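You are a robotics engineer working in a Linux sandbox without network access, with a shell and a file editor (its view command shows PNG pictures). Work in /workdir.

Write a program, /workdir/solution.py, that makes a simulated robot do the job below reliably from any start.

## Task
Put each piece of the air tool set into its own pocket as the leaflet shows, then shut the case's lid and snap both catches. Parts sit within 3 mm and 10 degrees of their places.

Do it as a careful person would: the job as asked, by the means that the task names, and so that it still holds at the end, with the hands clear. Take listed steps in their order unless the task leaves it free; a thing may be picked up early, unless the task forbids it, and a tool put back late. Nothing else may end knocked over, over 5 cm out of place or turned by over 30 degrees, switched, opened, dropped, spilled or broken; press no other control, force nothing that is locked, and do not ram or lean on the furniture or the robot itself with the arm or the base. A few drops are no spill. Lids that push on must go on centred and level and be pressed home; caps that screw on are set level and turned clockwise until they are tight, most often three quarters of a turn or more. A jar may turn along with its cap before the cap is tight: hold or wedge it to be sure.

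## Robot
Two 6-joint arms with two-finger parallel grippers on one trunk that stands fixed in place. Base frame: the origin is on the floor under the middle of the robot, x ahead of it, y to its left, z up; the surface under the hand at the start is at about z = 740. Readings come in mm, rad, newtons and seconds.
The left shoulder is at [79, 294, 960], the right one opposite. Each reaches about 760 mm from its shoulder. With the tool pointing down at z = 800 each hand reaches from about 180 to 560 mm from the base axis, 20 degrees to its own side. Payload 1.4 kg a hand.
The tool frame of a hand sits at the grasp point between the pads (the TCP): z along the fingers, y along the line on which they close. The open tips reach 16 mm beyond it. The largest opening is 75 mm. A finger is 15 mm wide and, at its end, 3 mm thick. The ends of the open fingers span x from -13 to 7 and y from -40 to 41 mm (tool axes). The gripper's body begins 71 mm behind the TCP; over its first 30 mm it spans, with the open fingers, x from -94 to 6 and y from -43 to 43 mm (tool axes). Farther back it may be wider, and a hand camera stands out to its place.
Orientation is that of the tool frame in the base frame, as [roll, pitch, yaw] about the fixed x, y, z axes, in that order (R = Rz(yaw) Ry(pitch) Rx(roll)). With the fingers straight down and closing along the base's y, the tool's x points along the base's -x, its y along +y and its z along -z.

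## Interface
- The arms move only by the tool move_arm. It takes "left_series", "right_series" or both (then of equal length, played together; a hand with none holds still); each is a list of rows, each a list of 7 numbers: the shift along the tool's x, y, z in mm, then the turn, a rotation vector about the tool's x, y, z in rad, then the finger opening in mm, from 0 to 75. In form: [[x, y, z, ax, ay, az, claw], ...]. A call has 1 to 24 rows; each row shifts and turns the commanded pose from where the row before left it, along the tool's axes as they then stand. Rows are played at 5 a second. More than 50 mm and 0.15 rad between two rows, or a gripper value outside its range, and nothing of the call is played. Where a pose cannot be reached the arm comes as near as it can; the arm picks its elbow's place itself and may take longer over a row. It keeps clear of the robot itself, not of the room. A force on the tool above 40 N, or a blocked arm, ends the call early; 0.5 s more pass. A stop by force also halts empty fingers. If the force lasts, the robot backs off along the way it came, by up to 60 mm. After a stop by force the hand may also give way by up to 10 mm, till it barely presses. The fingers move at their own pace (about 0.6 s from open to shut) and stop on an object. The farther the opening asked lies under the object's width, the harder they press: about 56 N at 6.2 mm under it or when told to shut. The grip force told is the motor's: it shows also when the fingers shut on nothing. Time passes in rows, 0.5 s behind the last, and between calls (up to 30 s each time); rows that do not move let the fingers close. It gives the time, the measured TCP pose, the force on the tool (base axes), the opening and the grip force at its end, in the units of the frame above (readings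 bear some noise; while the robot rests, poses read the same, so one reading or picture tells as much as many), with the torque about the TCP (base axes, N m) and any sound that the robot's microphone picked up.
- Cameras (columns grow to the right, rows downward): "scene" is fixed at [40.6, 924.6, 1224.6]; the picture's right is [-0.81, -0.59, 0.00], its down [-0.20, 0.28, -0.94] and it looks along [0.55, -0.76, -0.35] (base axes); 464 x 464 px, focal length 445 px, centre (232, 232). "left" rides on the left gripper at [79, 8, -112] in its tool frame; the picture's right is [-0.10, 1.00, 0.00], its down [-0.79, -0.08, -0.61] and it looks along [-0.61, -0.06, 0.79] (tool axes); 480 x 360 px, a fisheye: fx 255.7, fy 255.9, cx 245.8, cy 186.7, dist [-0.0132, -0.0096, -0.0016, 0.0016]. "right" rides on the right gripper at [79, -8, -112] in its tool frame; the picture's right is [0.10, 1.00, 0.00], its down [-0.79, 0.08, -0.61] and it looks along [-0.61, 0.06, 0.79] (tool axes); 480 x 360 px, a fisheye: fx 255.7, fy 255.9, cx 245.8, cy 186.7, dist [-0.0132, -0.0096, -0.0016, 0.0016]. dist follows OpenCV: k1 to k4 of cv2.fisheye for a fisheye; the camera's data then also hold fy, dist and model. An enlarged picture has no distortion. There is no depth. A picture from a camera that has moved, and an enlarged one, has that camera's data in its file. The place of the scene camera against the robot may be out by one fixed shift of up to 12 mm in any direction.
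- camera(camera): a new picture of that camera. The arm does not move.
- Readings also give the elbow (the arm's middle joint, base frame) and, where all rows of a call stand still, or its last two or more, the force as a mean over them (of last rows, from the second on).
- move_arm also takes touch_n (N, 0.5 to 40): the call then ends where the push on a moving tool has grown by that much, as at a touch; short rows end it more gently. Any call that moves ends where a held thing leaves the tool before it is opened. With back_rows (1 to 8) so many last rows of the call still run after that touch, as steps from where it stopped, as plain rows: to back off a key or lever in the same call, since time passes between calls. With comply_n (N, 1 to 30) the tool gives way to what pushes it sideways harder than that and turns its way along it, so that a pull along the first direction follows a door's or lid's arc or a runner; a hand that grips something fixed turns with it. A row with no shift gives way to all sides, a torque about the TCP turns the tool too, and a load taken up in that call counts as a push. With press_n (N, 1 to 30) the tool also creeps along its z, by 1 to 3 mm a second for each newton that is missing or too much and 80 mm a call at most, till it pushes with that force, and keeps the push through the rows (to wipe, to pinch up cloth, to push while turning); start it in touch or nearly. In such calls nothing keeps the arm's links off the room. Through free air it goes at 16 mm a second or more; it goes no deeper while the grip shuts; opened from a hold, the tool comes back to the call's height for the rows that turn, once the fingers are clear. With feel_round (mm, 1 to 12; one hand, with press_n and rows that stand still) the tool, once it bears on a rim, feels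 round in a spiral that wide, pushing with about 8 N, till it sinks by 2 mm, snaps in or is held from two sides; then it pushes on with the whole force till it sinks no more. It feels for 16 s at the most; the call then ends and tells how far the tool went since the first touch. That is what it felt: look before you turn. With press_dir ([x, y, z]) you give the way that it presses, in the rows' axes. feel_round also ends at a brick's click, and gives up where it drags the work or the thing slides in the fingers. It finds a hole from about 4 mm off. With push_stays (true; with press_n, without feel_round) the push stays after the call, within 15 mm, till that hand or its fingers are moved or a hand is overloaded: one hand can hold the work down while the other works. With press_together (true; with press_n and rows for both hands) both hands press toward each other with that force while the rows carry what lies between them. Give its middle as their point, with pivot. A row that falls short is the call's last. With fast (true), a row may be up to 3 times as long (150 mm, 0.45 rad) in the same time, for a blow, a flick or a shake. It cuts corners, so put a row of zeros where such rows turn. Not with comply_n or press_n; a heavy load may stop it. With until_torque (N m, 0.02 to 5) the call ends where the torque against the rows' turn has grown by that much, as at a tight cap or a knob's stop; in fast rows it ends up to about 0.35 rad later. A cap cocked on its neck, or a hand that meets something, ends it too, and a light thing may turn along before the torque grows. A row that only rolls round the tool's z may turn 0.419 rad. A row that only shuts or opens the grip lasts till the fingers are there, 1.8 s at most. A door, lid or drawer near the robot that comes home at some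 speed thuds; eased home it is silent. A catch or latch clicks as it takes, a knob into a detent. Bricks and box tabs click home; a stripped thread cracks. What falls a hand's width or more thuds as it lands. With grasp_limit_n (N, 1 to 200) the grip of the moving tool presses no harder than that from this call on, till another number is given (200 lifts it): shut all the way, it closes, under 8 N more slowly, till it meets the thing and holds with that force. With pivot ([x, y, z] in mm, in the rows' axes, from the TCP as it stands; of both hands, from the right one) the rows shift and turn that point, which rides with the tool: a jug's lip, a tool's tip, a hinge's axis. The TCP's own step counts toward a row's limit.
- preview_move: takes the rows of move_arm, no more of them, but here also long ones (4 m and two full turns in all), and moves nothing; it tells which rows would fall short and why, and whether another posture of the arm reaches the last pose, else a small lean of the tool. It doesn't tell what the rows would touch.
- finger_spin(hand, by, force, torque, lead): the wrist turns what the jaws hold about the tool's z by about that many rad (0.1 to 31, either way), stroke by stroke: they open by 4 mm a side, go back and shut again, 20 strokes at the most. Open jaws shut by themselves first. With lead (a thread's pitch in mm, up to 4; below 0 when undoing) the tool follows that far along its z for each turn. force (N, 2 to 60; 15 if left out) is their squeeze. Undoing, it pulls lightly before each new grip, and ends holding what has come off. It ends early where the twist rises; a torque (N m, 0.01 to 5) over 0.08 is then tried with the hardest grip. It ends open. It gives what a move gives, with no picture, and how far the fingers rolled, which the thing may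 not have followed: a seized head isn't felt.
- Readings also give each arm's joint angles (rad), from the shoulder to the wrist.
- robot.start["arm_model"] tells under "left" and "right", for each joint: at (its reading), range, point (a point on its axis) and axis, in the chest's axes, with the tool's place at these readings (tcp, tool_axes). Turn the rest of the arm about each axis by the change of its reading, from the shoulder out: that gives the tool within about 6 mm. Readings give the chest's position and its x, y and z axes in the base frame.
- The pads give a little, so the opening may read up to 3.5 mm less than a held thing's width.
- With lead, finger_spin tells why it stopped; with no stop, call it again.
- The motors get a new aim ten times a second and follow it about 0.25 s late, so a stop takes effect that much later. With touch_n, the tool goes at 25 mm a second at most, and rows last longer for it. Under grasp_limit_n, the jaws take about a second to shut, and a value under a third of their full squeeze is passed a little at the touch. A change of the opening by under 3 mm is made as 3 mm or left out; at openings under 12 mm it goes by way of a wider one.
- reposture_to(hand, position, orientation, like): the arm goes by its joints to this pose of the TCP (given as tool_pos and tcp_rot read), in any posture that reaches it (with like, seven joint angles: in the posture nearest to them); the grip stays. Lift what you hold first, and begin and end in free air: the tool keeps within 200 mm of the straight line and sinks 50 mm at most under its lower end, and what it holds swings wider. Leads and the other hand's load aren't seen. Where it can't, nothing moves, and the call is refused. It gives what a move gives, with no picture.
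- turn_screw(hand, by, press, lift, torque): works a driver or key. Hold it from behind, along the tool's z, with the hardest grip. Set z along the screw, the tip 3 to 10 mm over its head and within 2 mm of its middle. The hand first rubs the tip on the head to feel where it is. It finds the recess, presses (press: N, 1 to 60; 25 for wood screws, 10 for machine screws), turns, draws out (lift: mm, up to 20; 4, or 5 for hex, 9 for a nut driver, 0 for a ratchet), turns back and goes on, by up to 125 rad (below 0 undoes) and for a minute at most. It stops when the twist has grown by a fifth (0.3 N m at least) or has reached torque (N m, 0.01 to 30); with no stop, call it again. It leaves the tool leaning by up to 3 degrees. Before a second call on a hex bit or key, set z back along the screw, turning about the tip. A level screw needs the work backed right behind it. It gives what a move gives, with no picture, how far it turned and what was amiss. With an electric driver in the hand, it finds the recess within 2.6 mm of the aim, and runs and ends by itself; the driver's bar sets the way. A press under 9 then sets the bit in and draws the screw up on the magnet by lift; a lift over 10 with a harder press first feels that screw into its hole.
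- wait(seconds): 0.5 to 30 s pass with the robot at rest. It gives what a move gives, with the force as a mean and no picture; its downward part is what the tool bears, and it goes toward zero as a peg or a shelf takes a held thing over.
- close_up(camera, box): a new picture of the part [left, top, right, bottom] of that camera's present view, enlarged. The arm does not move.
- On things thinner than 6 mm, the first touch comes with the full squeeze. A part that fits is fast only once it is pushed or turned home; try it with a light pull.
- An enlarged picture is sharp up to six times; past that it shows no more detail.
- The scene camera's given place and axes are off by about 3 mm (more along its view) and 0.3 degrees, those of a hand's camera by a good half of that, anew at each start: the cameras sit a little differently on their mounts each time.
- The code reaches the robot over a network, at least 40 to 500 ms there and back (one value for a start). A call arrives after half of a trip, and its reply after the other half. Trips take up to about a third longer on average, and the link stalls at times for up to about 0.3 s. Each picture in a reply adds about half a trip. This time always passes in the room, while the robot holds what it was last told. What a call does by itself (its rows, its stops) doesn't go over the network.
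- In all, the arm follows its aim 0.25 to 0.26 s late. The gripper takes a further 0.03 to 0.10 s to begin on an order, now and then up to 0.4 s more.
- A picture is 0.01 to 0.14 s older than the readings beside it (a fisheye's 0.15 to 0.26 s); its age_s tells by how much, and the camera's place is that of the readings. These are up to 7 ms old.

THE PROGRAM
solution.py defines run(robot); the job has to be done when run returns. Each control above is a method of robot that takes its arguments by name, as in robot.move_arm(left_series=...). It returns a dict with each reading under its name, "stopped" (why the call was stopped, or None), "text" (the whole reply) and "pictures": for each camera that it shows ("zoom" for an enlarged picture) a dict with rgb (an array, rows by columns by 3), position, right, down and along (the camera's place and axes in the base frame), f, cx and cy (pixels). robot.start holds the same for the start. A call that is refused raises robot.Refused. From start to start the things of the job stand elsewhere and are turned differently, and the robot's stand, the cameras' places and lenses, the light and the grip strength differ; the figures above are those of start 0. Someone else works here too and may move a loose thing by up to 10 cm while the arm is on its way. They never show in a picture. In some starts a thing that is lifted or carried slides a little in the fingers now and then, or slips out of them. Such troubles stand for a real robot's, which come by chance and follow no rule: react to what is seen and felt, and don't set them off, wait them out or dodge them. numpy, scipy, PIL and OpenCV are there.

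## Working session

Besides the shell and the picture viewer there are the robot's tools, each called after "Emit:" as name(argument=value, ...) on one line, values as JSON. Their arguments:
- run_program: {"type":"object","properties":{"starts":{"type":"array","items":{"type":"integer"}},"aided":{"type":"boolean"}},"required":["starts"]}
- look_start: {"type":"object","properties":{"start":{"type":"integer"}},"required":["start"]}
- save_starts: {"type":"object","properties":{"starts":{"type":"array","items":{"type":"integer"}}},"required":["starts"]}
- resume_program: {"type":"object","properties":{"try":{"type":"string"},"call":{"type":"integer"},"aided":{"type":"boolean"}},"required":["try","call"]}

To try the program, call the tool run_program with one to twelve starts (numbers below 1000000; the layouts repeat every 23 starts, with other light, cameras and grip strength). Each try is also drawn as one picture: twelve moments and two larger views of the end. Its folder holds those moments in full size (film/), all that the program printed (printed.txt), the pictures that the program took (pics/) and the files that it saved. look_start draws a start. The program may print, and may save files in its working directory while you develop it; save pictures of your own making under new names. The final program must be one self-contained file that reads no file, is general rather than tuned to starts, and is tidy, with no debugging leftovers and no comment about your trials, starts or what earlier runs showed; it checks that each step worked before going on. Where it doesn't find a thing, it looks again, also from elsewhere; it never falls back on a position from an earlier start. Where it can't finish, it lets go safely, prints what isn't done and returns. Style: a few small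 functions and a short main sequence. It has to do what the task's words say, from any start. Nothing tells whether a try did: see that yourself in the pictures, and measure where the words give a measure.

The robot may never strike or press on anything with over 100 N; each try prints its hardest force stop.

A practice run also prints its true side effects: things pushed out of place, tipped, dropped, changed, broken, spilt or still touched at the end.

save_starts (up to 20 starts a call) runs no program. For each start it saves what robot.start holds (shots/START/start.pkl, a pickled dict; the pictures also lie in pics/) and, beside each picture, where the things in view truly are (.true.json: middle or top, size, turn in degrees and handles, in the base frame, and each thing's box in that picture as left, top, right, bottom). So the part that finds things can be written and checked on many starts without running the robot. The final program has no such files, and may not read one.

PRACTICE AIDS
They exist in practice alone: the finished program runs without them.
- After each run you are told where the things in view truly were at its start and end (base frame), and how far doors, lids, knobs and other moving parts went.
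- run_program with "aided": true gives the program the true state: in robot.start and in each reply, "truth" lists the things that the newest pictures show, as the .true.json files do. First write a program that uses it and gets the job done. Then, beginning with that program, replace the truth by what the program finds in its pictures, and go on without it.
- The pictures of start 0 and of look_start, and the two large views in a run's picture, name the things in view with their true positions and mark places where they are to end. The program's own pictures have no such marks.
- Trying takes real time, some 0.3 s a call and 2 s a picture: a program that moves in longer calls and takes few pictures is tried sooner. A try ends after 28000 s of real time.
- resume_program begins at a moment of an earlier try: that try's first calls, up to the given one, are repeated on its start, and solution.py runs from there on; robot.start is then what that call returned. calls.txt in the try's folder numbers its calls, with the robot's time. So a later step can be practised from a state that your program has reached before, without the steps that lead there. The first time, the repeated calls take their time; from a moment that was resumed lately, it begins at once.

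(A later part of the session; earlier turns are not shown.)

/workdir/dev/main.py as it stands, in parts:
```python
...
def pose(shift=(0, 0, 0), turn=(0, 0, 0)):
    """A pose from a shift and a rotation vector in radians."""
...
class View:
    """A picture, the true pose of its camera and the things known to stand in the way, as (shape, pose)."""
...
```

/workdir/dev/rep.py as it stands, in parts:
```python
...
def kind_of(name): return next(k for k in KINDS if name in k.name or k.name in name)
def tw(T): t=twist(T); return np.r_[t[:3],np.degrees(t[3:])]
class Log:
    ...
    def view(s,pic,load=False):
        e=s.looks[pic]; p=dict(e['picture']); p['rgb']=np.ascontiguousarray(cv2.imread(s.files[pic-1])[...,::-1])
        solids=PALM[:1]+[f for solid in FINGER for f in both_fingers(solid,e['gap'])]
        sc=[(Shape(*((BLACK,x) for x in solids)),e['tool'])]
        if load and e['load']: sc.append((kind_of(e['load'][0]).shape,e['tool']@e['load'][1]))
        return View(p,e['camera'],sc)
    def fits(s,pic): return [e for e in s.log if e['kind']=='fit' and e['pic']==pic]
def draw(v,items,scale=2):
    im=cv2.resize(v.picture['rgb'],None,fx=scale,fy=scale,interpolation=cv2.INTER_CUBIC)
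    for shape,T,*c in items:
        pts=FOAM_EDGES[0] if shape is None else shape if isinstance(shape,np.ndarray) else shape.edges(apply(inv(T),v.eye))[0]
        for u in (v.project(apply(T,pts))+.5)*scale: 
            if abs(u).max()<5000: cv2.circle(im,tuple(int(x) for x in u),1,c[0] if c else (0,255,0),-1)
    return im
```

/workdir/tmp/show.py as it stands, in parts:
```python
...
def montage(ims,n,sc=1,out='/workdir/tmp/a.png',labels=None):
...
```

```bash
cd /workdir; ls dev tmp | head -150; cat dev/t_fault.py; cat tmp/z9.py tmp/z10.py tmp/z12.py tmp/z13.py
```

```text
dev:
__pycache__
calib.py
casefit.py
data.py
det.py
ed.py
fake.py
hook.py
lib.py
main.py
mc.py
measure.py
offline.py
rep.py
shapefit.py
t_a.py
t_ang.py
t_catch.py
t_data.py
t_draw.py
t_drop.py
t_fault.py
t_feel.py
t_firm.py
t_fric.py
t_full.py
t_gun.py
t_keys.py
t_lid.py
t_osc.py
t_probe.py
t_rep.py
t_res.py
t_settle.py
t_slip.py
t_str.py
t_tab.py

tmp:
R.pkl
a.png
b.png
c1.py
c2.py
c3.py
c4.py
c5.py
c6.py
c7.py
c8.py
c9.py
cal0.pkl
case1.py
case2.py
case3.py
chucks.pkl
confirms.pkl
d1.py
d10.py
d11.py
d12.py
d13.py
d2.py
d3.py
d4.py
d5.py
d6.py
d7.py
d8.py
d9.py
dr.py
e1.py
e10.py
e2.py
e3.py
e4.py
e5.py
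e6.py
e7.py
e8.py
e9.py
ed1.py
ed2.py
ed3.py
ed4.py
ed5.py
ed6.py
ed7.py
ends065.txt
errs.pkl
f1.py
f1.txt
f2.py
f2.txt
f2_a.pkl
f2_b.pkl
f2_c.pkl
final_064.py
fits.pkl
fr.pkl
g1.py
g2.py
g3.py
g4.py
g5.py
gun.pkl
h1.py
h2.py
h3.py
h4.py
h5.py
h6.py
hand_chuck.pkl
hand_coupler.pkl
hand_nipple.pkl
hand_reducer.pkl
hand_straight.pkl
i1.py
kin.pkl
kin1.py
kin2.py
kin3.py
l1.py
lags.py
lay.py
lay2.py
m.py
m1.py
m2.py
m3.py
main_old.py
mc1.txt
mc2.txt
mont.py
multi.pkl
multi_r.pkl
mv.py
mv2.py
o1
o1.txt
o2
o2.txt
ortho.npy
p1.py
p2.py
p3.py
plot.py
polys0.pkl
prof
"""dev-only: the first placing of the chuck (or straight connector) is spoiled on purpose"""
from hook import *
M=main; F={}
_sink=M.sink
def sink(site,arm,place):
    name=arm.load.kind.name
    if F.get('rim')==name:
        F['rim']=None; depth=-place[2,3]; goal=place@M.pose((0,F['way']*3.2,0)); bias=np.zeros(6)
        for i in range(4):
            aim=M.case_in(site,M.see_load(arm,50))@goal@M.pose(bias[:3])@inv(arm.grip)
            arm.follow([arm.inverse(M.raised(aim,depth+up)) for up in (9,-min(depth+3,7))],2,still=1)
            eye,case,height=M.press_in(site,arm,place); miss=M.twist(inv(case@goal)@arm.tool@arm.grip)
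            if (abs(miss[0])<1.1 and abs(miss[1])<1.0) or i==3: break
            bias-=0.5*np.clip(miss,-2.5,2.5)*(1,1,0,0,0,0); arm.line(M.raised(arm.tool,16-min(height,0)),6,still=1)
        say('FAULT propped',name,miss[:3]); return case
    if name=='tire chuck' and F.get('flip'): F['flip']=False; say('FAULT reversed')
    return _sink(site,arm,place)
M.sink=sink
def flip(part):
    t=truth('tire chuck')
    if F.get('flip') and part.kind.name=='tire chuck' and t and abs((M.heading(part.pose)-t['yaw']-90+180)%360-180)<90:
        part.pose=M.swivelled(part.kind.shape,part.pose,M.Z,180)
_again=M.look_again
def again(site,arm,part):
    r=_again(site,arm,part); flip(part); return r
M.look_again=again
def go(robot):
    n=int(abs(sum(np.ravel(robot.start['pictures']['scene']['position'])))*10)%6
    F.update([dict(rim='tire chuck',way=1),dict(rim='tire chuck',way=-1),dict(flip=True),dict(rim='tire chuck',way=1),dict(rim='straight connector',way=-1),dict(rim='tire chuck',way=-1)][n]); say('PLAN',dict(F),show=True)
    M.run(robot)
run=wrap(go)
# gather multi-view samples in the case's frame: inspections (3 views) and confirm+review pairs
from rep import *
import collections
S=[]
for d in sorted(glob.glob('runs/0[56]*')):
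    if not os.path.exists(d+'/log.pkl'): continue
    try: L=Log(d[5:])
    except Exception as e: continue
    if L.dir!='/workdir/'+d: continue
    fits=collections.defaultdict(list)
    for e in L.log:
        if e['kind']=='fit': fits[e['pic']].append(e)
    def cam(p):
        c=[e for e in fits[p] if e['name']=='case' and e['met']>0.4]
        return inv(c[0]['T'])@L.looks[p]['camera'] if c and p in L.looks and L.looks[p]['tag']=='look_among' else None
    groups=collections.defaultdict(list)
    for p in sorted(fits):
        es=[e for e in fits[p] if e['caller']=='shows_seated']
        if not es or cam(p) is None: continue
        e=es[0]; k=kind_of(e['name']); case=[x for x in fits[p] if x['name']=='case'][0]['guess']
        seat=inv(case)@e['guess']; mid=apply(e['guess'],k.shape.middle)
        ts=[t for t in L.looks[p]['truth'] or [] if k.name in t['name']]
        if not ts: continue
        t=min(ts,key=lambda t:norm(np.array(t['centre'])-mid))
        if norm(np.array(t['centre'])-mid)>15: continue
        nominal=min(k.seats,key=lambda s:distance(s,seat))
        seat=nominal@turned(Z,round(heading(seat)/k.period)*k.period if k.period else 0)
        rev=k.name=='tire chuck' and abs(t['yaw']+90)>90
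        rec=dict(run=d[5:],name=k.name,seat=seat,z=t['centre'][2],rev=rev)
        if len(es)>=3 and all(cam(q) is not None for q in (p-2,p-1)):
            S.append(dict(rec,pics=[p-2,p-1,p],cams=[cam(q) for q in (p-2,p-1,p)],mets=[x['met'] for x in es[:3]]))
        elif len(es)==1: groups[k.name,tuple(nominal[:2,3]),t['centre'][2]>np.round(764.2+apply(nominal,k.shape.middle)[2])+1].append((p,rec,e['met']))
    for g in groups.values():
        if len(g)>=2: S.append(dict(g[-1][1],pics=[g[0][0],g[-1][0]],cams=[cam(g[0][0]),cam(g[-1][0])],mets=[g[0][2],g[-1][2]]))
pickle.dump(S,open('tmp/multi.pkl','wb')); print(collections.Counter((s['name'],len(s['pics']),s['z']) for s in S))
from rep import *
import collections,time
S=pickle.load(open('tmp/multi.pkl','rb')); logs={}; R=[]
def views_of(s):
    global logs
    if s['run'] not in logs: logs={s['run']:Log(s['run'])}
    L=logs[s['run']]; out=[]; k=kind_of(s['name'])
    for p,c in zip(s['pics'],s['cams']):
        v=L.view(p); M=c@inv(v.camera)
        # the parts that are packed by then hide some of the edges
        tr=L.looks[p]['truth'] or []; case=inv(M); sc=[]
        for kk in KINDS:
            for seat in kk.seats:
                if kk is k and distance(seat,s['seat'])<1: continue
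                if any(kk.name in t['name'] and norm(np.array(t['centre'])-apply(case@seat,kk.shape.middle))<16 for t in tr): sc.append((kk.shape,seat))
        out.append(View(v.picture,c,[(sh,M@T) for sh,T in v.screens]+sc+[(TRAY,pose())]))
    return out
def measure(views,kind,seat,props=True):
    shape=kind.shape; guesses=[seat]
    half=(shape.high-shape.low)/2
    if props: guesses+=[raised(swivelled(shape,seat,axis,np.degrees(way*kind.depth/2/h)),kind.depth/2) for axis,h in ((X,half[1]),(Y,half[0])) if h>20 for way in (1,-1)]
    slack=(1.5,1.5,1.5,2,0.01 if kind.rolls else 2,1.5 if kind.period else 0.01)
    return [fit(views[0],shape,g,slack,(2,1.2,0.8,0.5),others=views[1:]) for g in guesses]
if __name__=='__main__':
    t0=time.time()
    for s in S:
        k=kind_of(s['name']); vs=views_of(s); f=measure(vs,k,s['seat']); T,met=max(f,key=lambda e:e[1])
        mid=apply(s['seat'],k.shape.middle); rays=[unit(mid-v.eye) for v in vs]
        base=max(np.degrees(np.arccos(np.clip(a@b,-1,1))) for a in rays for b in rays)
        R.append(dict(s,met=met,met0=f[0][1],d=apply(T,k.shape.middle)-mid,tilt=tilt(T),base=base,d0=apply(f[0][0],k.shape.middle)-mid))
    pickle.dump(R,open('tmp/multi_r.pkl','wb')); print(time.time()-t0)
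    for k in KINDS:
        zs=np.median([r['z'] for r in R if r['name']==k.name]); good=[r for r in R if r['name']==k.name and abs(r['z']-zs)<1.1]
        dz=np.array([r['d'][2] for r in good]); print(k.name,len(good),'dz',np.percentile(dz,[0,5,50,95,100]),'dxy max',round(max(norm(r['d'][:2]) for r in good),1),'tilt',np.percentile([r['tilt'] for r in good],[50,95,100]),'met',np.percentile([100*r['met'] for r in good],[0,5,50]))
        for r in R:
            if r['name']==k.name and (abs(r['z']-zs)>1.1 or abs(r['d'][2])>1.3 or r['met']<0.62): print('   ',r['run'],r['pics'],'z',r['z'],'rev',r['rev'],'met %.2f/%.2f'%(r['met'],r['met0']),r['d'],'tilt %.1f base %.0f'%(r['tilt'],r['base']),np.round(r['mets'],2).tolist())
from z10 import *
import main
half=int(sys.argv[1]); res=collections.defaultdict(list); last={}
_f=main.fit
def f(*a,**k):
    r=_f(*a,**k); last.setdefault('f',[]).append(r); return r
main.fit=f
ZS={'straight connector':767.5,'elbow connector':767,'tee connector':767,'tire chuck':768,'blow gun':766,'steel nipple':774,'tape roll':767,'dial gauge':766,'hex reducer':772,'quick coupler':770}
T3=[s for s in S if len(s['pics'])==3]
for s in T3[half::2]:
    L=Log(s['run']); raw=[L.view(p) for p in s['pics']]; Ms=[c@inv(v.camera) for c,v in zip(s['cams'],raw)]
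    tr={(t['name'],tuple(t['centre'])):t for p in s['pics'] for t in L.looks[p]['truth'] or []}.values(); case=inv(Ms[0]); state=[]
    for k in KINDS:
        for seat in k.seats:
            ts=[t for t in tr if k.name in t['name'] and norm(np.array(t['centre'])-apply(case@seat,k.shape.middle))<17]
            yaw=round((ts[0]['yaw']+90)/k.period)*k.period if ts and 0<k.period<360 else 0
            state.append((k,seat@turned(Z,yaw),'empty' if not ts else 'ok' if abs(ts[0]['centre'][2]-ZS[k.name])<1 else 'bad'))
    for k,seat,st in state:
        vs=[View(v.picture,c,[(sh,M@T) for sh,T in v.screens]+[(kk.shape,ss) for kk,ss,t in state if t!='empty' and ss is not seat]) for v,c,M in zip(raw,s['cams'],Ms)]
        pts=apply(seat,k.skin[k.skin[:,2]>k.depth+2])
        if min(View(v.picture,v.camera,v.screens[:1]).shows(pts).mean() for v in vs)<0.85: continue
        last.clear(); r=main.shows_seated(vs,Part(k,seat,seat),pose()); T,met=max(last['f'],key=lambda e:e[1])
        rise=(apply(T,k.shape.points)-apply(seat,k.shape.points))[:,2].max()
        res[k.name,st].append((bool(r),met,rise,distance(T,seat),s['run'],s['pics'][0]))
pickle.dump(dict(res),open(f'tmp/z12_{half}.pkl','wb'))
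import pickle,numpy as np,collections
R=collections.defaultdict(list)
for h in (0,1):
    for k,v in pickle.load(open(f'tmp/z12_{h}.pkl','rb')).items(): R[k]+=v
for (n,st),v in sorted(R.items()):
    a=np.array([x[:4] for x in v],float)
    print(f'{n:19}{st:6} n {len(v):3} accepted {int(a[:,0].sum()):3} met {a[:,1].min():.2f}..{a[:,1].max():.2f} rise {a[:,2].min():.1f}..{a[:,2].max():.1f} d ..{a[:,3].max():.1f}',[x[4:] for x in v if x[0]!=(st=='ok')])
```

```bash
cd /workdir; sed -n 195,280p src/b_models.py; sed -n 1,150p src/c_vision.py; cat dev/rep.py; cat dev/hook.py
```

```text
    The frame lies between the fingertips with x along the closing line. Skewed ones serve where no other does.
    """
    return [(pose(spot) @ turned(Z, angle + skew), width, width + spare, cost + abs(skew) * 0.5)
            for angle in angles for skew in (0, -11, 11, -22, 22)[:5 if width < 25 else 3]]


def all_round(height, width, cost=0):
    return [(pose(Z * height) @ turned(Z, angle), width, width + 13, cost) for angle in range(0, 180, 10)]


def connector(*yaws):
    pieces = [(BLACK, rounded(block((-4.4, 4.4), (-4.4, 4.4), (3.85, 12.65)), 3.5))]
    for yaw in yaws:
        pieces += [(BLACK, rod(8.2, 5.5, 20.8, 8.25, yaw)), (BLUE, rod(7.95, 20.8, 24, 8.25, yaw)),
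                   (HOLE, rod(3.75, 24, 24.05, 8.25, yaw))]
    return pieces


ON_SIDE, UPSIDE_DOWN = turned(X, 90), turned(X, 180)

# In the leaflet's order.
KINDS = [
    Kind('straight connector', [(-29.65, 98.2)], 5.2, 180,
         flats((0, 0, 6.5), [0], 16.4) + flats((0, 0, 7), [90], 48)
         + flats((0, 13, 5), [0], 16.4, 3) + flats((0, -13, 5), [0], 16.4, 3), *connector(90, -90), rolls=True),
    Kind('elbow connector', [(-17.75, 44.2)], 5.2, 360,
         flats((-8, 0, 7), [0], 32) + flats((0, -8, 7), [90], 32)
         + flats((0, -19, 5), [0], 16.4, 3) + flats((-19, 0, 5), [90], 16.4, 3), *connector(-90, 180)),
    Kind('tee connector', [(26, 41.25)], 5.2, 360,
         flats((-8, 0, 7), [0], 32) + flats((0, 0, 7), [90], 48) + flats((-19, 0, 5), [90], 16.4, 3)
         + flats((0, -19, 5), [0], 16.4, 3) + flats((0, 19, 5), [0], 16.4, 3), *connector(90, -90, 180)),
    Kind('tire chuck', [(-61.55, 72.7)], 6, 360,
         flats((0, 0, 5.7), [0], 12) + flats((0, 18, 5.7), [0], 12, 3) + flats((0, -18, 5.7), [0], 12, 3),
         (BRASS, rod(9.1, 39.8, 54.2, 9, 90)), (CHROME, rod(6, -36.8, 39.8, 9, 90)),
         (BLACK, rod(9.1, 36.8, 54.2, 9, -90)), rolls=True),
    Kind('blow gun', [(56.8, 64.2)], 9, 360,
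         flats((-29, 41.6, 9), [76], 21.9, spare=9)
         + flats((0, -21, 3.7), [0], 7.8, 1.5)[:1] + flats((0, -29, 3.7), [0], 7.8, 3)[:3],
         (BLUE, rounded(block((-7.5, 7.5), (3.4, 40.6), (3.4, 18.6)), 3.4)),
         (BLUE, rounded(prism([(-59.9, 41.3), (-59.9, 57), (0, 26.6), (0, 42.2)], 3.4, 18.6), 3.4)),
         (BLACK, prism([(-49.6, 17.1), (-48.6, 20.8), (-10.5, 5.5), (-10.5, 13.6)], 4.1, 17.9)),
         (GREY, rod(6.8, 0, 10, 11, -90)), (GREY, rod(3.9, 10, 50.7, 11, -90)),
         (GREY, np.vstack([rod(5.35, 50.7, 58.5, 11, -90), rod(3, 58.5, 62.4, 11, -90)])),
         falls=[turned(Y, 90), UPSIDE_DOWN]),
    Kind('steel nipple', [(-24.6, -32.8), (-62.5, -32.8), (-43.6, -1.8)], 10, 60,
         flats((0, 0, 11), [30, 90, 150], 16.4) + all_round(28, 10.7, 5) + all_round(31.3, 10.7, 13),
         (GREY, post(7.15, 0, 11.1)), (GREY, post(9.5, 11.1, 20.7, sides=6)), (GREY, post(6, 20.7, 26.6)),
         (GREY, post(4, 26.6, 41)), (GREY, np.vstack([post(5.35, 33.1, 34.5), post(4, 31.3, 36.3)])),
         (FACET, post(9.5, 20.7, 20.75, sides=6)), (BLACK, post(2.3, 41, 41.05)), falls=[ON_SIDE]),
    Kind('tape roll', [(45.8, -101.8)], 6, 0, all_round(9, 48) + all_round(12, 48, 4),
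         (BRASS, post(24, 0, 1.3)), (GREY, post(22, 1.3, 16.7)), (BRASS, post(24, 16.7, 18)),
         (HOLE, post(12.4, 18, 18.05)), falls=[ON_SIDE]),
    Kind('dial gauge', [(45.9, -37.8)], 9.5, 360, all_round(11, 50) + all_round(16, 50, 3),
         (BLACK, np.vstack([post(25, 1, 22.8), post(24.1, 0, 24)])), (GREY, post(21.85, 24, 24.05)),
         (BRASS, block((-36, -24.5), (-5.75, 5.75), (3.5, 15))), (BRASS, rod(4.9, 36, 46.3, 9.2, 180)),
         falls=[ON_SIDE @ turned(Z, 26), ON_SIDE @ turned(Z, 154), UPSIDE_DOWN]),
    Kind('hex reducer', [(-11.7, -71.85), (-58.5, -71.85)], 7, 60,
         flats((0, 0, 7), [30, 90, 150], 20.6) + all_round(20, 13.2, 2),
         (BRASS, np.vstack([post(11.95, 0.9, 15.6, sides=6), post(10.75, 0, 16.8, sides=6)])),
         (BRASS, post(6.6, 15.6, 30)), (BLACK, post(3.85, 30, 30.05)), falls=[ON_SIDE, UPSIDE_DOWN]),
    Kind('quick coupler', [(-11.7, -111.9), (-58.5, -111.9)], 15.5, 0, all_round(22, 25.4) + all_round(31, 25.4, 3),
         (BRASS, post(11.35, 0, 20)), (GREY, np.vstack([post(12.7, 20, 40), post(10.5, 43, 44)])),
         (HOLE, post(5.9, 44, 44.05)), falls=[ON_SIDE, UPSIDE_DOWN])]


@dataclass(eq=False)
class Part:
    kind: Kind
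    pose: np.ndarray
    seat: np.ndarray = None     # its pose in the case's frame, once it is packed

    @property
    def middle(self):
        return apply(self.pose, self.kind.shape.middle)

    @property
    def lean(self):
        """0 the right way up, 90 on its side and 180 upside down."""
        return 90 * round(tilt(self.pose) / 90)

    @property
    def stands(self):
        """Whether it is the right way up on the table."""
        return tilt(self.pose) < 3 and abs(self.pose[2, 3] - TABLE) < 2


# ---------------------------------------------------------------- pictures

SPANS = 3, 2, 1.2, 0.8, 0.5     # how far a fit looks for edges, round by round


class View:
    """A picture, the true pose of its camera and the things known to stand in the way, as (shape, pose)."""

    def __init__(self, picture, camera, screens=()):
        self.picture, self.screens = picture, list(screens)
        self.camera, self.eye = camera, camera[:3, 3]
        self.rgb = cv2.GaussianBlur(picture['rgb'].astype(np.float32), (0, 0), 0.7)
        self.size, self.wood = np.array(self.rgb.shape[1::-1]), table_colour(self.rgb)

    def project(self, points):
        """Pixel indices of points; those behind the camera fall far outside."""
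        lens = self.picture
        local = apply(inv(self.camera), points)
        flat = local[..., :2] / np.maximum(local[..., 2:], 1e-3)
        if 'dist' in lens:
            angle = np.arctan2(norm(local[..., :2], axis=-1), local[..., 2])[..., None]
            flat = unit(local[..., :2]) * angle * np.polyval([*lens['dist'][::-1], 1], angle ** 2)
        return flat * (lens['f'], lens.get('fy', lens['f'])) + (lens['cx'] - 0.5, lens['cy'] - 0.5)

    def shows(self, points, margin=0):
        """Which of the points lie in the picture with nothing known before them."""
        pixels, rays = self.project(points), unit(points - self.eye)
        shown = ((pixels > margin) & (pixels < self.size - 1 - margin)).all(-1)
        for shape, T in self.screens:
            offset = apply(T, shape.middle) - self.eye
            near = shown & ((rays @ offset) ** 2 > offset @ offset - shape.radius ** 2)
            if near.any():
                shown[near] = shape.cast(apply(inv(T), self.eye), apply(inv(T), points[near]))[1] > 0.99
        return shown

    def flatten(self, frame, reach, scale):
        """The picture laid on a frame's xy plane, rows along x, and where it is valid."""
        xs, ys = (np.arange(-int(r * scale), int(r * scale) + 1) / scale for r in reach)
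        points = apply(frame, np.stack(np.broadcast_arrays(xs[:, None], ys, 0), -1))
        pixels = np.clip(self.project(points), -9, 9999).astype(np.float32)
        spacing = norm(np.diff(pixels[len(xs) // 2, len(ys) // 2:][:2], axis=0))
        smooth = cv2.GaussianBlur(self.rgb, (0, 0), spacing * 0.35) if spacing > 1.8 else self.rgb
        image = cv2.remap(smooth, pixels, None, cv2.INTER_LINEAR, borderMode=cv2.BORDER_REPLICATE)
        seen = self.shows(points[::3, ::3].reshape(-1, 3)).reshape(points[::3, ::3].shape[:2])
        seen = seen.repeat(3, 0).repeat(3, 1)[:len(xs), :len(ys)].astype(np.uint8)
        return image, cv2.erode(seen, np.ones((5, 5))) > 0

    def unveiled(self):
        """The view with haze evened out, so that parts show through the lid."""
        view = View(self.picture, self.camera, self.screens)
        small = cv2.resize(self.picture['rgb'], None, fx=0.25, fy=0.25, interpolation=cv2.INTER_AREA)
        ground = cv2.resize(cv2.medianBlur(small, 21), self.size.tolist()).astype(np.float32) + 1
        view.rgb = np.clip(self.wood * (1 + 1.8 * (self.rgb / ground - 1)), 0, 255).astype(np.float32)
        return view

    def bare(self, case):
        """The view with the foam and its pockets tinted like the table, so that what lies on them stands out."""
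        view, labels = View(self.picture, self.camera, self.screens), np.zeros(self.rgb.shape[:2], np.uint8)
        for index, outline in enumerate(FOAM_OUTLINES):
            corners = np.clip(self.project(apply(case, prism(outline, 0, 0))), -4000, 4000)
            cv2.fillPoly(labels, [np.round(corners * 8).astype(np.int32)], 2 if index else 1, shift=3)
        colours = [np.median(self.rgb[labels == i], 0) if i and i in labels else self.wood for i in range(3)]
        view.rgb = (self.wood + 8) * (self.rgb + 8) / (cv2.GaussianBlur(np.float32(colours)[labels], (0, 0), 1.2) + 8)
        view.rgb = np.float32(np.maximum(view.rgb - 8, 0))
        return view

    def edge_offsets(self, pixels, normals, span, white):
        """How far along each normal the best edge lies, in pixels, and how distinct it is.

        With white, only a rise to the foam's brightness counts as an edge.
        """
        steps = np.arange(-int(2 * span) - 4, int(2 * span) + 5) / 2
        spots = (pixels[:, None] + steps[:, None] * normals[:, None]).transpose(2, 0, 1)[::-1]
        line = np.stack([map_coordinates(self.rgb[..., c], spots, order=1, mode='nearest') for c in range(3)], -1)
        change, steps = line[:, 4:] - line[:, :-4], steps[2:-2]
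        if white:
            level = np.percentile(line.min(2), 90)
            strength = change[..., 1] / (0.2 * level) * ramp(line[:, 4:].min(2) / level, 0.4, 0.6)
        else:
            strength = norm(change, axis=2) / (0.12 * norm(line[:, 2:-2], axis=2) + 6)
        peaks = (strength[:, 1:-1] >= strength[:, 2:]) & (strength[:, 1:-1] >= strength[:, :-2])
        merit = peaks * np.tanh(strength[:, 1:-1] / 2) * np.exp(-0.7 * (steps[1:-1] / span) ** 2)
        rows, best = np.arange(len(pixels)), merit.argmax(1) + 1
        before, peak, after = (strength[rows, best + i] for i in (-1, 0, 1))
        offsets = steps[best] + np.clip(0.25 * (before - after) / np.minimum(before - 2 * peak + after, -1e-6), -1, 1)
        return offsets, ramp(peak, 0.3, 1) * (merit.max(1) > 0)


def edges_near(view, shape, T, span):
    """The edges that show near those of a posed shape, as (miss, weights, bounds), or None if there are too few.

    miss gives how far a pose is off each of them, in mm; within its bound an edge counts as met.
    """
    points, tangents, normals = shape.edges(apply(inv(T), view.eye)) if shape else FOAM_EDGES
    shown = view.shows(apply(T, points + normals), 4) & view.shows(apply(T, points - normals), 4)
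    if shown.sum() < 25:
        return None
    points, tangents, normals = points[shown], tangents[shown], normals[shown]
    pixels, ahead, beside = (view.project(apply(T, points + way * 0.1)) for way in (0, tangents, normals))
    across = unit(ahead - pixels)[:, ::-1] * (1, -1)
    across *= np.sign(np.sum(across * (beside - pixels), 1))[:, None]
    scale = np.median(norm(beside - pixels, axis=1)) * 10
    offsets, weights = view.edge_offsets(pixels, across, max(span * scale, 1.5), white=not shape)
    miss = lambda T: (np.sum((view.project(apply(T, points)) - pixels) * across, 1) - offsets) / scale
    return miss, weights, np.full(len(points), 0.3 + 0.6 / scale)


def fit(view, shape, guess, slack, spans=(2.5, 1.5, 1, 0.7, 0.5), yaw=0, others=()):
    """Refine the pose of a shape (None for the foam) on its edges; gives the pose and the share of edges met.

    slack is how far the guess may be off, in mm and degrees: along and about its own axes, turned by yaw.
    others are further views that the pose has to suit.
    """
    centre = pose(shape.middle if shape else (0, 0, 0)) @ turned(Z, yaw)
    slack = np.r_[slack[:3], np.radians(slack[3:])]
    moved = lambda x: guess @ centre @ pose(x[:3] * slack[:3], x[3:] * slack[3:]) @ inv(centre)
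    x, met = np.zeros(6), 0.0
    for span in spans:
        found = [edges for each in (view, *others) if (edges := edges_near(each, shape, moved(x), span))]
        if not found:
            return moved(x), 0.0
        misses, weights, bounds = zip(*found)
        weights, bounds = np.concatenate(weights), np.concatenate(bounds)
        miss = lambda x: np.concatenate([each(moved(x)) for each in misses])
        slopes = np.array([(miss(x + 0.01 * axis) - miss(x)) / 0.01 for axis in np.eye(6)]).T
        for _ in range(4):
            errors = miss(x)
            trust = slopes.T * weights / (1 + (3 * errors / span) ** 2) * 1500 / len(weights)
            x = x - np.linalg.solve(trust @ slopes + np.eye(6), trust @ errors + x)
        met = np.mean(weights * (abs(miss(x)) < bounds))
    return moved(x), met


def spot_case(view, guess, reach, yaws, sizes):
    """Rough pose of the case, from the best match of the foam's pattern round the guess."""
    scale = 0.4
    image, seen = view.flatten(guess, np.add(reach, (150, 200)), scale)
    light = image.min(2)
    level = 0.8 * np.percentile(light[seen], 100 - 2.2e5 / light.size)
    white = np.where(light > level, 1, -1).astype(np.float32) * seen
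    matches = []
    for yaw, size in itertools.product(yaws, sizes):
        stamp = np.zeros((121, 161), np.float32)
        layers = [(FOAM_OUTLINES[0] * 1.15, -1), (FOAM_OUTLINES[0], 1)] + [(o, -1) for o in FOAM_OUTLINES[1:]]
        for outline, value in layers:
            corners = (outline @ turned(Z, yaw)[:2, :2].T * size * scale)[:, ::-1] + (80, 60)
            cv2.fillPoly(stamp, [np.round(corners * 8).astype(np.int32)], value, shift=3)
        _, score, _, (col, row) = cv2.minMaxLoc(cv2.matchTemplate(white, stamp / size, cv2.TM_CCORR))
        matches.append((score, yaw, size, *(np.array([row + 60.5, col + 80.5]) - np.array(white.shape) / 2) / scale))
"""replay helpers: L=Log('018'); v=L.view(pic)"""
import sys,glob,pickle,os; sys.path[:0]=['/workdir/dev','/workdir/tmp']
from main import *; import main
from show import montage
np.set_printoptions(precision=1,suppress=True,linewidth=200)
def kind_of(name): return next(k for k in KINDS if name in k.name or k.name in name)
def tw(T): t=twist(T); return np.r_[t[:3],np.degrees(t[3:])]
class Log:
    def __init__(s,run):
        s.dir=sorted(glob.glob(f'/workdir/runs/{run}*'),key=len)[0]; s.log=pickle.load(open(s.dir+'/log.pkl','rb'))
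        s.files=sorted((f for f in glob.glob(s.dir+'/pics/*.png') if not os.path.basename(f).startswith('000')),key=lambda f:int(os.path.basename(f).split('_')[0]))
        n=int(open(s.dir+'/notes.txt').read().split()[-1]); s.files=s.files[len(s.files)-n:]
        s.looks={e['pic']:e for e in s.log if e['kind']=='look'}
    def view(s,pic,load=False):
        e=s.looks[pic]; p=dict(e['picture']); p['rgb']=np.ascontiguousarray(cv2.imread(s.files[pic-1])[...,::-1])
        solids=PALM[:1]+[f for solid in FINGER for f in both_fingers(solid,e['gap'])]
        sc=[(Shape(*((BLACK,x) for x in solids)),e['tool'])]
        if load and e['load']: sc.append((kind_of(e['load'][0]).shape,e['tool']@e['load'][1]))
        return View(p,e['camera'],sc)
    def fits(s,pic): return [e for e in s.log if e['kind']=='fit' and e['pic']==pic]
def draw(v,items,scale=2):
    im=cv2.resize(v.picture['rgb'],None,fx=scale,fy=scale,interpolation=cv2.INTER_CUBIC)
    for shape,T,*c in items:
        pts=FOAM_EDGES[0] if shape is None else shape if isinstance(shape,np.ndarray) else shape.edges(apply(inv(T),v.eye))[0]
        for u in (v.project(apply(T,pts))+.5)*scale: 
            if abs(u).max()<5000: cv2.circle(im,tuple(int(x) for x in u),1,c[0] if c else (0,255,0),-1)
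    return im
"""dev-only logging round main"""
import sys,pickle,time,traceback; sys.path.insert(0,'/workdir/dev')
import numpy as np, main
from numpy.linalg import inv,norm
np.set_printoptions(precision=1,suppress=True,linewidth=200)
LOG=[]; F=None; STATE={}
def say(*a,show=False):
    global F
    if F is None: F=open('notes.txt','w')
    s=' '.join(f'{v:.2f}' if isinstance(v,(float,np.floating)) else str(v) for v in a)
    F.write(f"[{STATE.get('n',0)}] {s}\n"); F.flush()
    if show: print(s)
class Spy:
    def __init__(s,robot): s._r=robot; s.start=robot.start; s.Refused=robot.Refused; STATE.update(n=0,pic=0,last=robot.start); LOG.append(dict(kind='start',start=robot.start))
    def __getattr__(s,name):
        f=getattr(s._r,name)
        def g(**kw):
            if STATE['n']>STATE.get('maxn',1100) or time.process_time()>1100: raise KeyboardInterrupt('BUDGET')
            r=f(**kw); STATE['n']+=1
            if r.get('pictures'): STATE['pic']+=1
            if name=='reposture_to': say('REPOSTURE',kw['position'],r[kw['hand']+'_tool_pos'],r['stopped'])
            if name=='move_arm':
                STATE['last']=r
                LOG.append(dict(kind='move',n=STATE['n'],kw=kw,r={k:v for k,v in r.items() if k!='pictures'}))
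                extra=[l for l in r['text'].split('\n') if not l.startswith(('time','left_','right_','chest','left joints','right joints'))]
                if extra or r['stopped']: say('   reply:',r['stopped'],extra)
            if r.get('truth'): STATE['truth']=r['truth']
            return r
        return g
_look=main.Arm.look
def look(self,*a,**k):
    v=_look(self,*a,**k); v.pic=STATE['pic']
    LOG.append(dict(kind='look',n=STATE['n'],pic=v.pic,side=self.side,camera=v.camera,tool=self.tool,gap=self.gap,motors=self.motors,command=self.command,play=self.play,errors=self.errors,
        picture={k:x for k,x in v.picture.items() if k!='rgb'},truth=STATE.get('truth'),tag=STATE.get('tag') or sys._getframe(1).f_code.co_name,load=(self.load.kind.name,self.grip) if self.load else None))
    return v
main.Arm.look=look
def scene(robot,box=None):
    r=robot.camera(camera='scene') if box is None else robot.close_up(camera='scene',box=box)
    return r['pictures']['scene' if box is None else 'zoom']
def scene_at(robot,point,radius):
    if 'scene' not in STATE: STATE['scene']=robot.start.get('pictures',{}).get('scene') or scene(robot)
    p=STATE['scene']; v=main.View(p,main.camera_pose(p)); c=v.project(np.array(point,float)); h=max(20,p['f']*radius/np.linalg.norm(point-v.eye))
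    c=np.clip(c,h,464-h); return scene(robot,[int(x) for x in np.r_[c-h,c+h]])
def wrap(fn):
    def run(robot):
        t=time.time()
        try: fn(Spy(robot))
        except BaseException: s=traceback.format_exc(); say(s); print(s.strip().split("\n")[-1][:200])
        finally:
            pickle.dump(LOG,open('log.pkl','wb')); say('real',time.time()-t,'cpu',time.process_time(),'calls',STATE['n'],'pics',STATE['pic'],show=True)
    return run

import copy,os,glob
def checkpoint(site,name):
    robots=[a.robot for a in site.arms]
    for a in site.arms: a.robot=None
    pickle.dump((site,STATE['n']),open(f'ck_{name}.pkl','wb'))
    for a,r in zip(site.arms,robots): a.robot=r
    say('checkpoint',name,STATE['n'])
def restore(robot,run,name):
    site,n=pickle.load(open(sorted(glob.glob(f'/workdir/runs/{run}*/ck_{name}.pkl'),key=len)[0],'rb')); STATE['n']=n
    site.handled=getattr(site,'handled',[]); STATE['maxn']=n+500
    for a in site.arms: a.robot=robot; a.sinks=getattr(a,'sinks',1.0)
    if site.home is None: site.home=site.case
    for p in site.loose+site.packed+site.handled+[a.load for a in site.arms if a.load]: p.kind=next(k for k in main.KINDS if k.name==p.kind.name)
    for a in site.arms:
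        if a.load: a.grasp.kind=next(k for k in main.KINDS if k.name==a.grasp.kind.name)
    return site

def trace(name,fmt,before=None):
    if not hasattr(main,name): return
    f=getattr(main,name)
    def g(*a,**k):
        if before: before(*a,**k)
        r=f(*a,**k)
        if fmt: fmt(r,*a,**k)
        return r
    setattr(main,name,g)
deg=np.degrees
def tw(T): t=main.twist(T); return np.r_[t[:3],deg(t[3:])]
def truth(name,near=None):
    ts=[t for t in STATE.get('truth') or [] if name in t['name']]
    return min(ts,key=lambda t:0 if near is None else norm(np.array(t['centre'])-near)) if ts else None
def true_in_case(part):
    c=truth('air tool case') or STATE.get('truecase'); STATE['truecase']=c; t=truth(part.kind.name,part.middle)
    if not(c and t): return ''
    return f"TRUE {np.array(t['centre'])-c['centre']-[0,0,12]} yaw {t['yaw']+90:.0f} tilt {t['tilt']} case {c['centre'][:2]} {c['yaw']}"
_fit=main.fit
def fit(view,shape,guess,*a,**k):
    T,m=_fit(view,shape,guess,*a,**k); name=next((x.name for x in main.KINDS if x.shape is shape),'case' if shape is None else 'other')
    LOG.append(dict(kind='fit',n=STATE['n'],pic=STATE['pic'],name=name,T=T,guess=guess,met=m,caller=sys._getframe(1).f_code.co_name)); STATE['met']=float(m); STATE['fits']=STATE.get('fits',[])+[m]; return T,m
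main.fit=fit
def _b(arm,*a,**k):
    STATE['fits']=[]
    if k.get('fresh'): STATE['nom']=arm.grip
trace('see_load',lambda r,arm,*a,**k: say('  load pic',STATE['pic'],'met',float(max(STATE['fits'])),'n',len(STATE['fits']),'gap',arm.gap,'grip',tw(arm.grip@STATE.get('hold',np.eye(4)))),_b)
def _sp(r,site,view):
    arm=next((a for a in site.arms if a.load),None)
    if not arm or 'place' not in STATE: return
    place=STATE['place']; P=inv(r)@arm.tool@arm.grip; m=tw(inv(place)@P)
    say('    case met',STATE['met'],'miss',m,'z',P[2,3],'znom',(inv(r)@arm.tool@STATE['nom'])[2,3],'mid',main.apply(P,arm.load.kind.shape.middle),true_in_case(arm.load)[:48])
trace('case_in',_sp)
def _ins(site,arm,place): STATE['place']=inv(site.case)@place; T=place@inv(arm.grip); say(' INSERT yaw',round(main.heading(T@main.turned(main.Z,180))),'pitch',round(main.tilt(T))-180,'q',arm.inverse(T).round(2).tolist(),'z',STATE['place'][2,3])
trace('insert',None,_ins)
trace('set_down',None,lambda site,grasp,place: say(' SET DOWN',place[:2,3],main.heading(place),'tilt',round(main.tilt(place))))
def _pick(site,part,grasp):
    STATE['hold']=grasp.hold; T=part.pose@grasp.hold
    say('PICK',part.kind.name,grasp.arm.side,part.middle,'z0',part.pose[2,3]-740,'yaw',round(main.heading(T@main.turned(main.Z,180))),'pitch',round(np.degrees(np.arctan2(T[2,0],-T[2,2]))),'tilt',round(main.tilt(part.pose)),'w',grasp.width,'t',STATE['last'].get('time'))
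trace('pick',None,_pick)
trace('look_again',lambda r,site,arm,part: say('  again pic',STATE['pic'],part.kind.name,r and (part.middle-STATE['was'][0],round(main.heading(part.pose)-STATE['was'][1]))),lambda site,arm,part: STATE.update(was=(part.middle,main.heading(part.pose))))

def _seat(r,views,part,case):
    f=max((e for e in LOG[STATE['l0']:] if e['kind']=='fit'),key=lambda e:e['met']); sh=part.kind.shape
    rise=(main.apply(f['T'],sh.points)-main.apply(part.pose,sh.points))[:,2].max(); base=max(norm(a.eye-b.eye) for a in views for b in views)
    say('  SEATED' if r else '  NOT SEATED','pic',STATE['pic'],part.kind.name,'views',len(views),'base',round(base),'met',float(f['met']),'rise',float(rise),'d',main.distance(f['T'],part.pose),'mid',main.apply(part.seat,sh.middle),true_in_case(part)[:40])
trace('shows_seated',_seat,lambda *a: STATE.update(l0=len(LOG)))
trace('survey',lambda r,site,*a,**k: say('SURVEY pic',STATE['pic'],a,k,'missing',[(x.name,n-sum(p.kind is x for p in site.loose)) for x,n in site.counts().items() if n>sum(p.kind is x for p in site.loose)]))
trace('relocate_case',lambda r,site,arm: say('RELOCATE pic',STATE['pic'],arm.side,'met',STATE['met'],site.case[:2,3],main.heading(site.case),'lid',site.lid,[t['now'] for t in STATE.get('truth') or [] if 'lid' in t['name']]))
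trace('swing_lid',None,lambda site,a,*_: say('SWING',site.holder.side,site.lid,a,'gap',site.holder.gap))
trace('draw_case',lambda r,site,way: say('DRAWN',site.drawn,'of',way,site.case[:2,3],'true',(truth('air tool case') or {}).get('centre')))
trace('snap',lambda r,*a: say('SNAPPED'))
trace('judge',lambda r,site,views,kind,spot: say('JUDGE pic',STATE['pic'],kind.name,spot,r,STATE.pop('F',''),'loose',[(p.middle,round(main.tilt(p.pose))) for p in site.loose if p.kind is kind and not p.stands],'TRUE',(truth(kind.name,spot) or {}).get('centre'),(truth(kind.name,spot) or {}).get('tilt')))
trace('fallen_poses',lambda r,*a: STATE.update(F=[(round(float(m),2),round(main.tilt(T))) for m,T in r[:3]]))
trace('suspects',lambda r,site,view,kind,centre,reach: say('SUSPECTS pic',STATE['pic'],kind.name,centre,STATE.pop('F',''),r))
def _ck(name):
    def f(site,*a,**k):
        STATE['site']=site; checkpoint(site,str(STATE['n']))
    return f
trace('advance',None,_ck('a')); trace('recover',None,_ck('r')); trace('shut_lid',None,_ck('s')); trace('review',None,_ck('v'))
main.print=lambda *a: say('>>',*a,show=True)
trace('sight_tab',lambda r,site,arm: say('TAB pic',STATE['pic'],arm.side,r,'met',float(max(STATE['fits']))),lambda *a: STATE.update(fits=[]))
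```

```bash
cd /workdir; cat > tmp/y1.py <<'E'
from rep import *
run,p=sys.argv[1],int(sys.argv[2]); L=Log(run); k=kind_of('chuck')
es=[e for e in L.fits(p) if e['caller']=='shows_seated' or e['caller']=='<genexpr>']
print([(e['name'],e['caller'],round(e['met'],2)) for e in L.fits(p)])
ims=[]
es=[e for e in L.fits(p) if e['name']==k.name]
best=max(es,key=lambda e:e['met'])
for q in (p-2,p-1,p):
    c=[e for e in L.fits(q) if e['name']=='case' and e['met']>0.4][0]; site=[e for e in L.fits(q) if e['name']=='case'][0]['guess']
    v=L.view(q); v2=View(v.picture,site@inv(c['T'])@v.camera)
    ims.append(cv2.resize(v.picture['rgb'],None,fx=1.3,fy=1.3,interpolation=cv2.INTER_CUBIC))
for q in (p-2,p-1,p):
    c=[e for e in L.fits(q) if e['name']=='case' and e['met']>0.4][0]; site=[e for e in L.fits(q) if e['name']=='case'][0]['guess']
    v=L.view(q); v2=View(v.picture,site@inv(c['T'])@v.camera)
    ims.append(draw(v2,[(k.shape,best['T'],(0,255,0))],1.3))
for e in es: print(round(e['met'],2),tw(inv(site@k.seats[0]@pose(k.shape.middle))@e['T']@pose(k.shape.middle)))
montage(ims,3) if True else 0
E
cat tmp/show.py; ./py tmp/y1.py 066_start118 73
```

```text
import sys,pickle,numpy as np,cv2
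def montage(ims,n,sc=1,out='/workdir/tmp/a.png',labels=None):
    H=max(i.shape[0] for i in ims); W=max(i.shape[1] for i in ims); rows=(len(ims)+n-1)//n
    M=np.zeros((rows*H,n*W,3),np.uint8)
    for k,i in enumerate(ims):
        i=np.ascontiguousarray(i[...,::-1])
        if labels is not None: cv2.putText(i,str(labels[k]),(3,int(14/min(sc,1))),0,0.5/min(sc,1),(0,255,255),1 if sc>.7 else 2)
        M[k//n*H:k//n*H+i.shape[0],k%n*W:k%n*W+i.shape[1]]=i
    if sc!=1: M=cv2.resize(M,None,fx=sc,fy=sc,interpolation=cv2.INTER_AREA if sc<1 else cv2.INTER_CUBIC)
    cv2.imwrite(out,M); print(M.shape)
if __name__=='__main__':
    d=pickle.load(open(f'runs/{sys.argv[1]}/log.pkl','rb'))
    E=[(i,e) for i,e in enumerate(d['log']) if e['kind']=='pic' and any(t in e['tag'] for t in sys.argv[4:])]
    montage([e['p']['rgb'] for i,e in E],int(sys.argv[2]),float(sys.argv[3]),labels=[f"{i} {e['tag']}" for i,e in E])
[('case', 'sight_case', np.float32(0.96)), ('tire chuck', '<genexpr>', np.float32(0.61)), ('tire chuck', '<genexpr>', np.float32(0.55)), ('tire chuck', '<genexpr>', np.float32(0.45)), ('tire chuck', '<genexpr>', np.float32(0.61)), ('tire chuck', '<genexpr>', np.float32(0.58)), ('tire chuck', '<genexpr>', np.float32(0.5)), ('tire chuck', '<genexpr>', np.float32(0.39))]
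0.61 [-0.   0.7 -0.8  2.6  0.   0.2]
0.55 [ 0.2  0.9 -0.5  2.3 -0.   0.5]
0.45 [-1.5  0.9  1.2  0.3 -0.   0. ]
0.61 [-0.1  0.9 -0.7  2.5  0.   0.1]
0.58 [-0.8  0.7  1.1  0.3 -0.  -0.7]
0.5 [-0.5  1.   1.3  4.6 -0.   0.6]
0.39 [-0.1  0.5  2.6 -1.7  0.   0.1]
(1248, 1872, 3)
```

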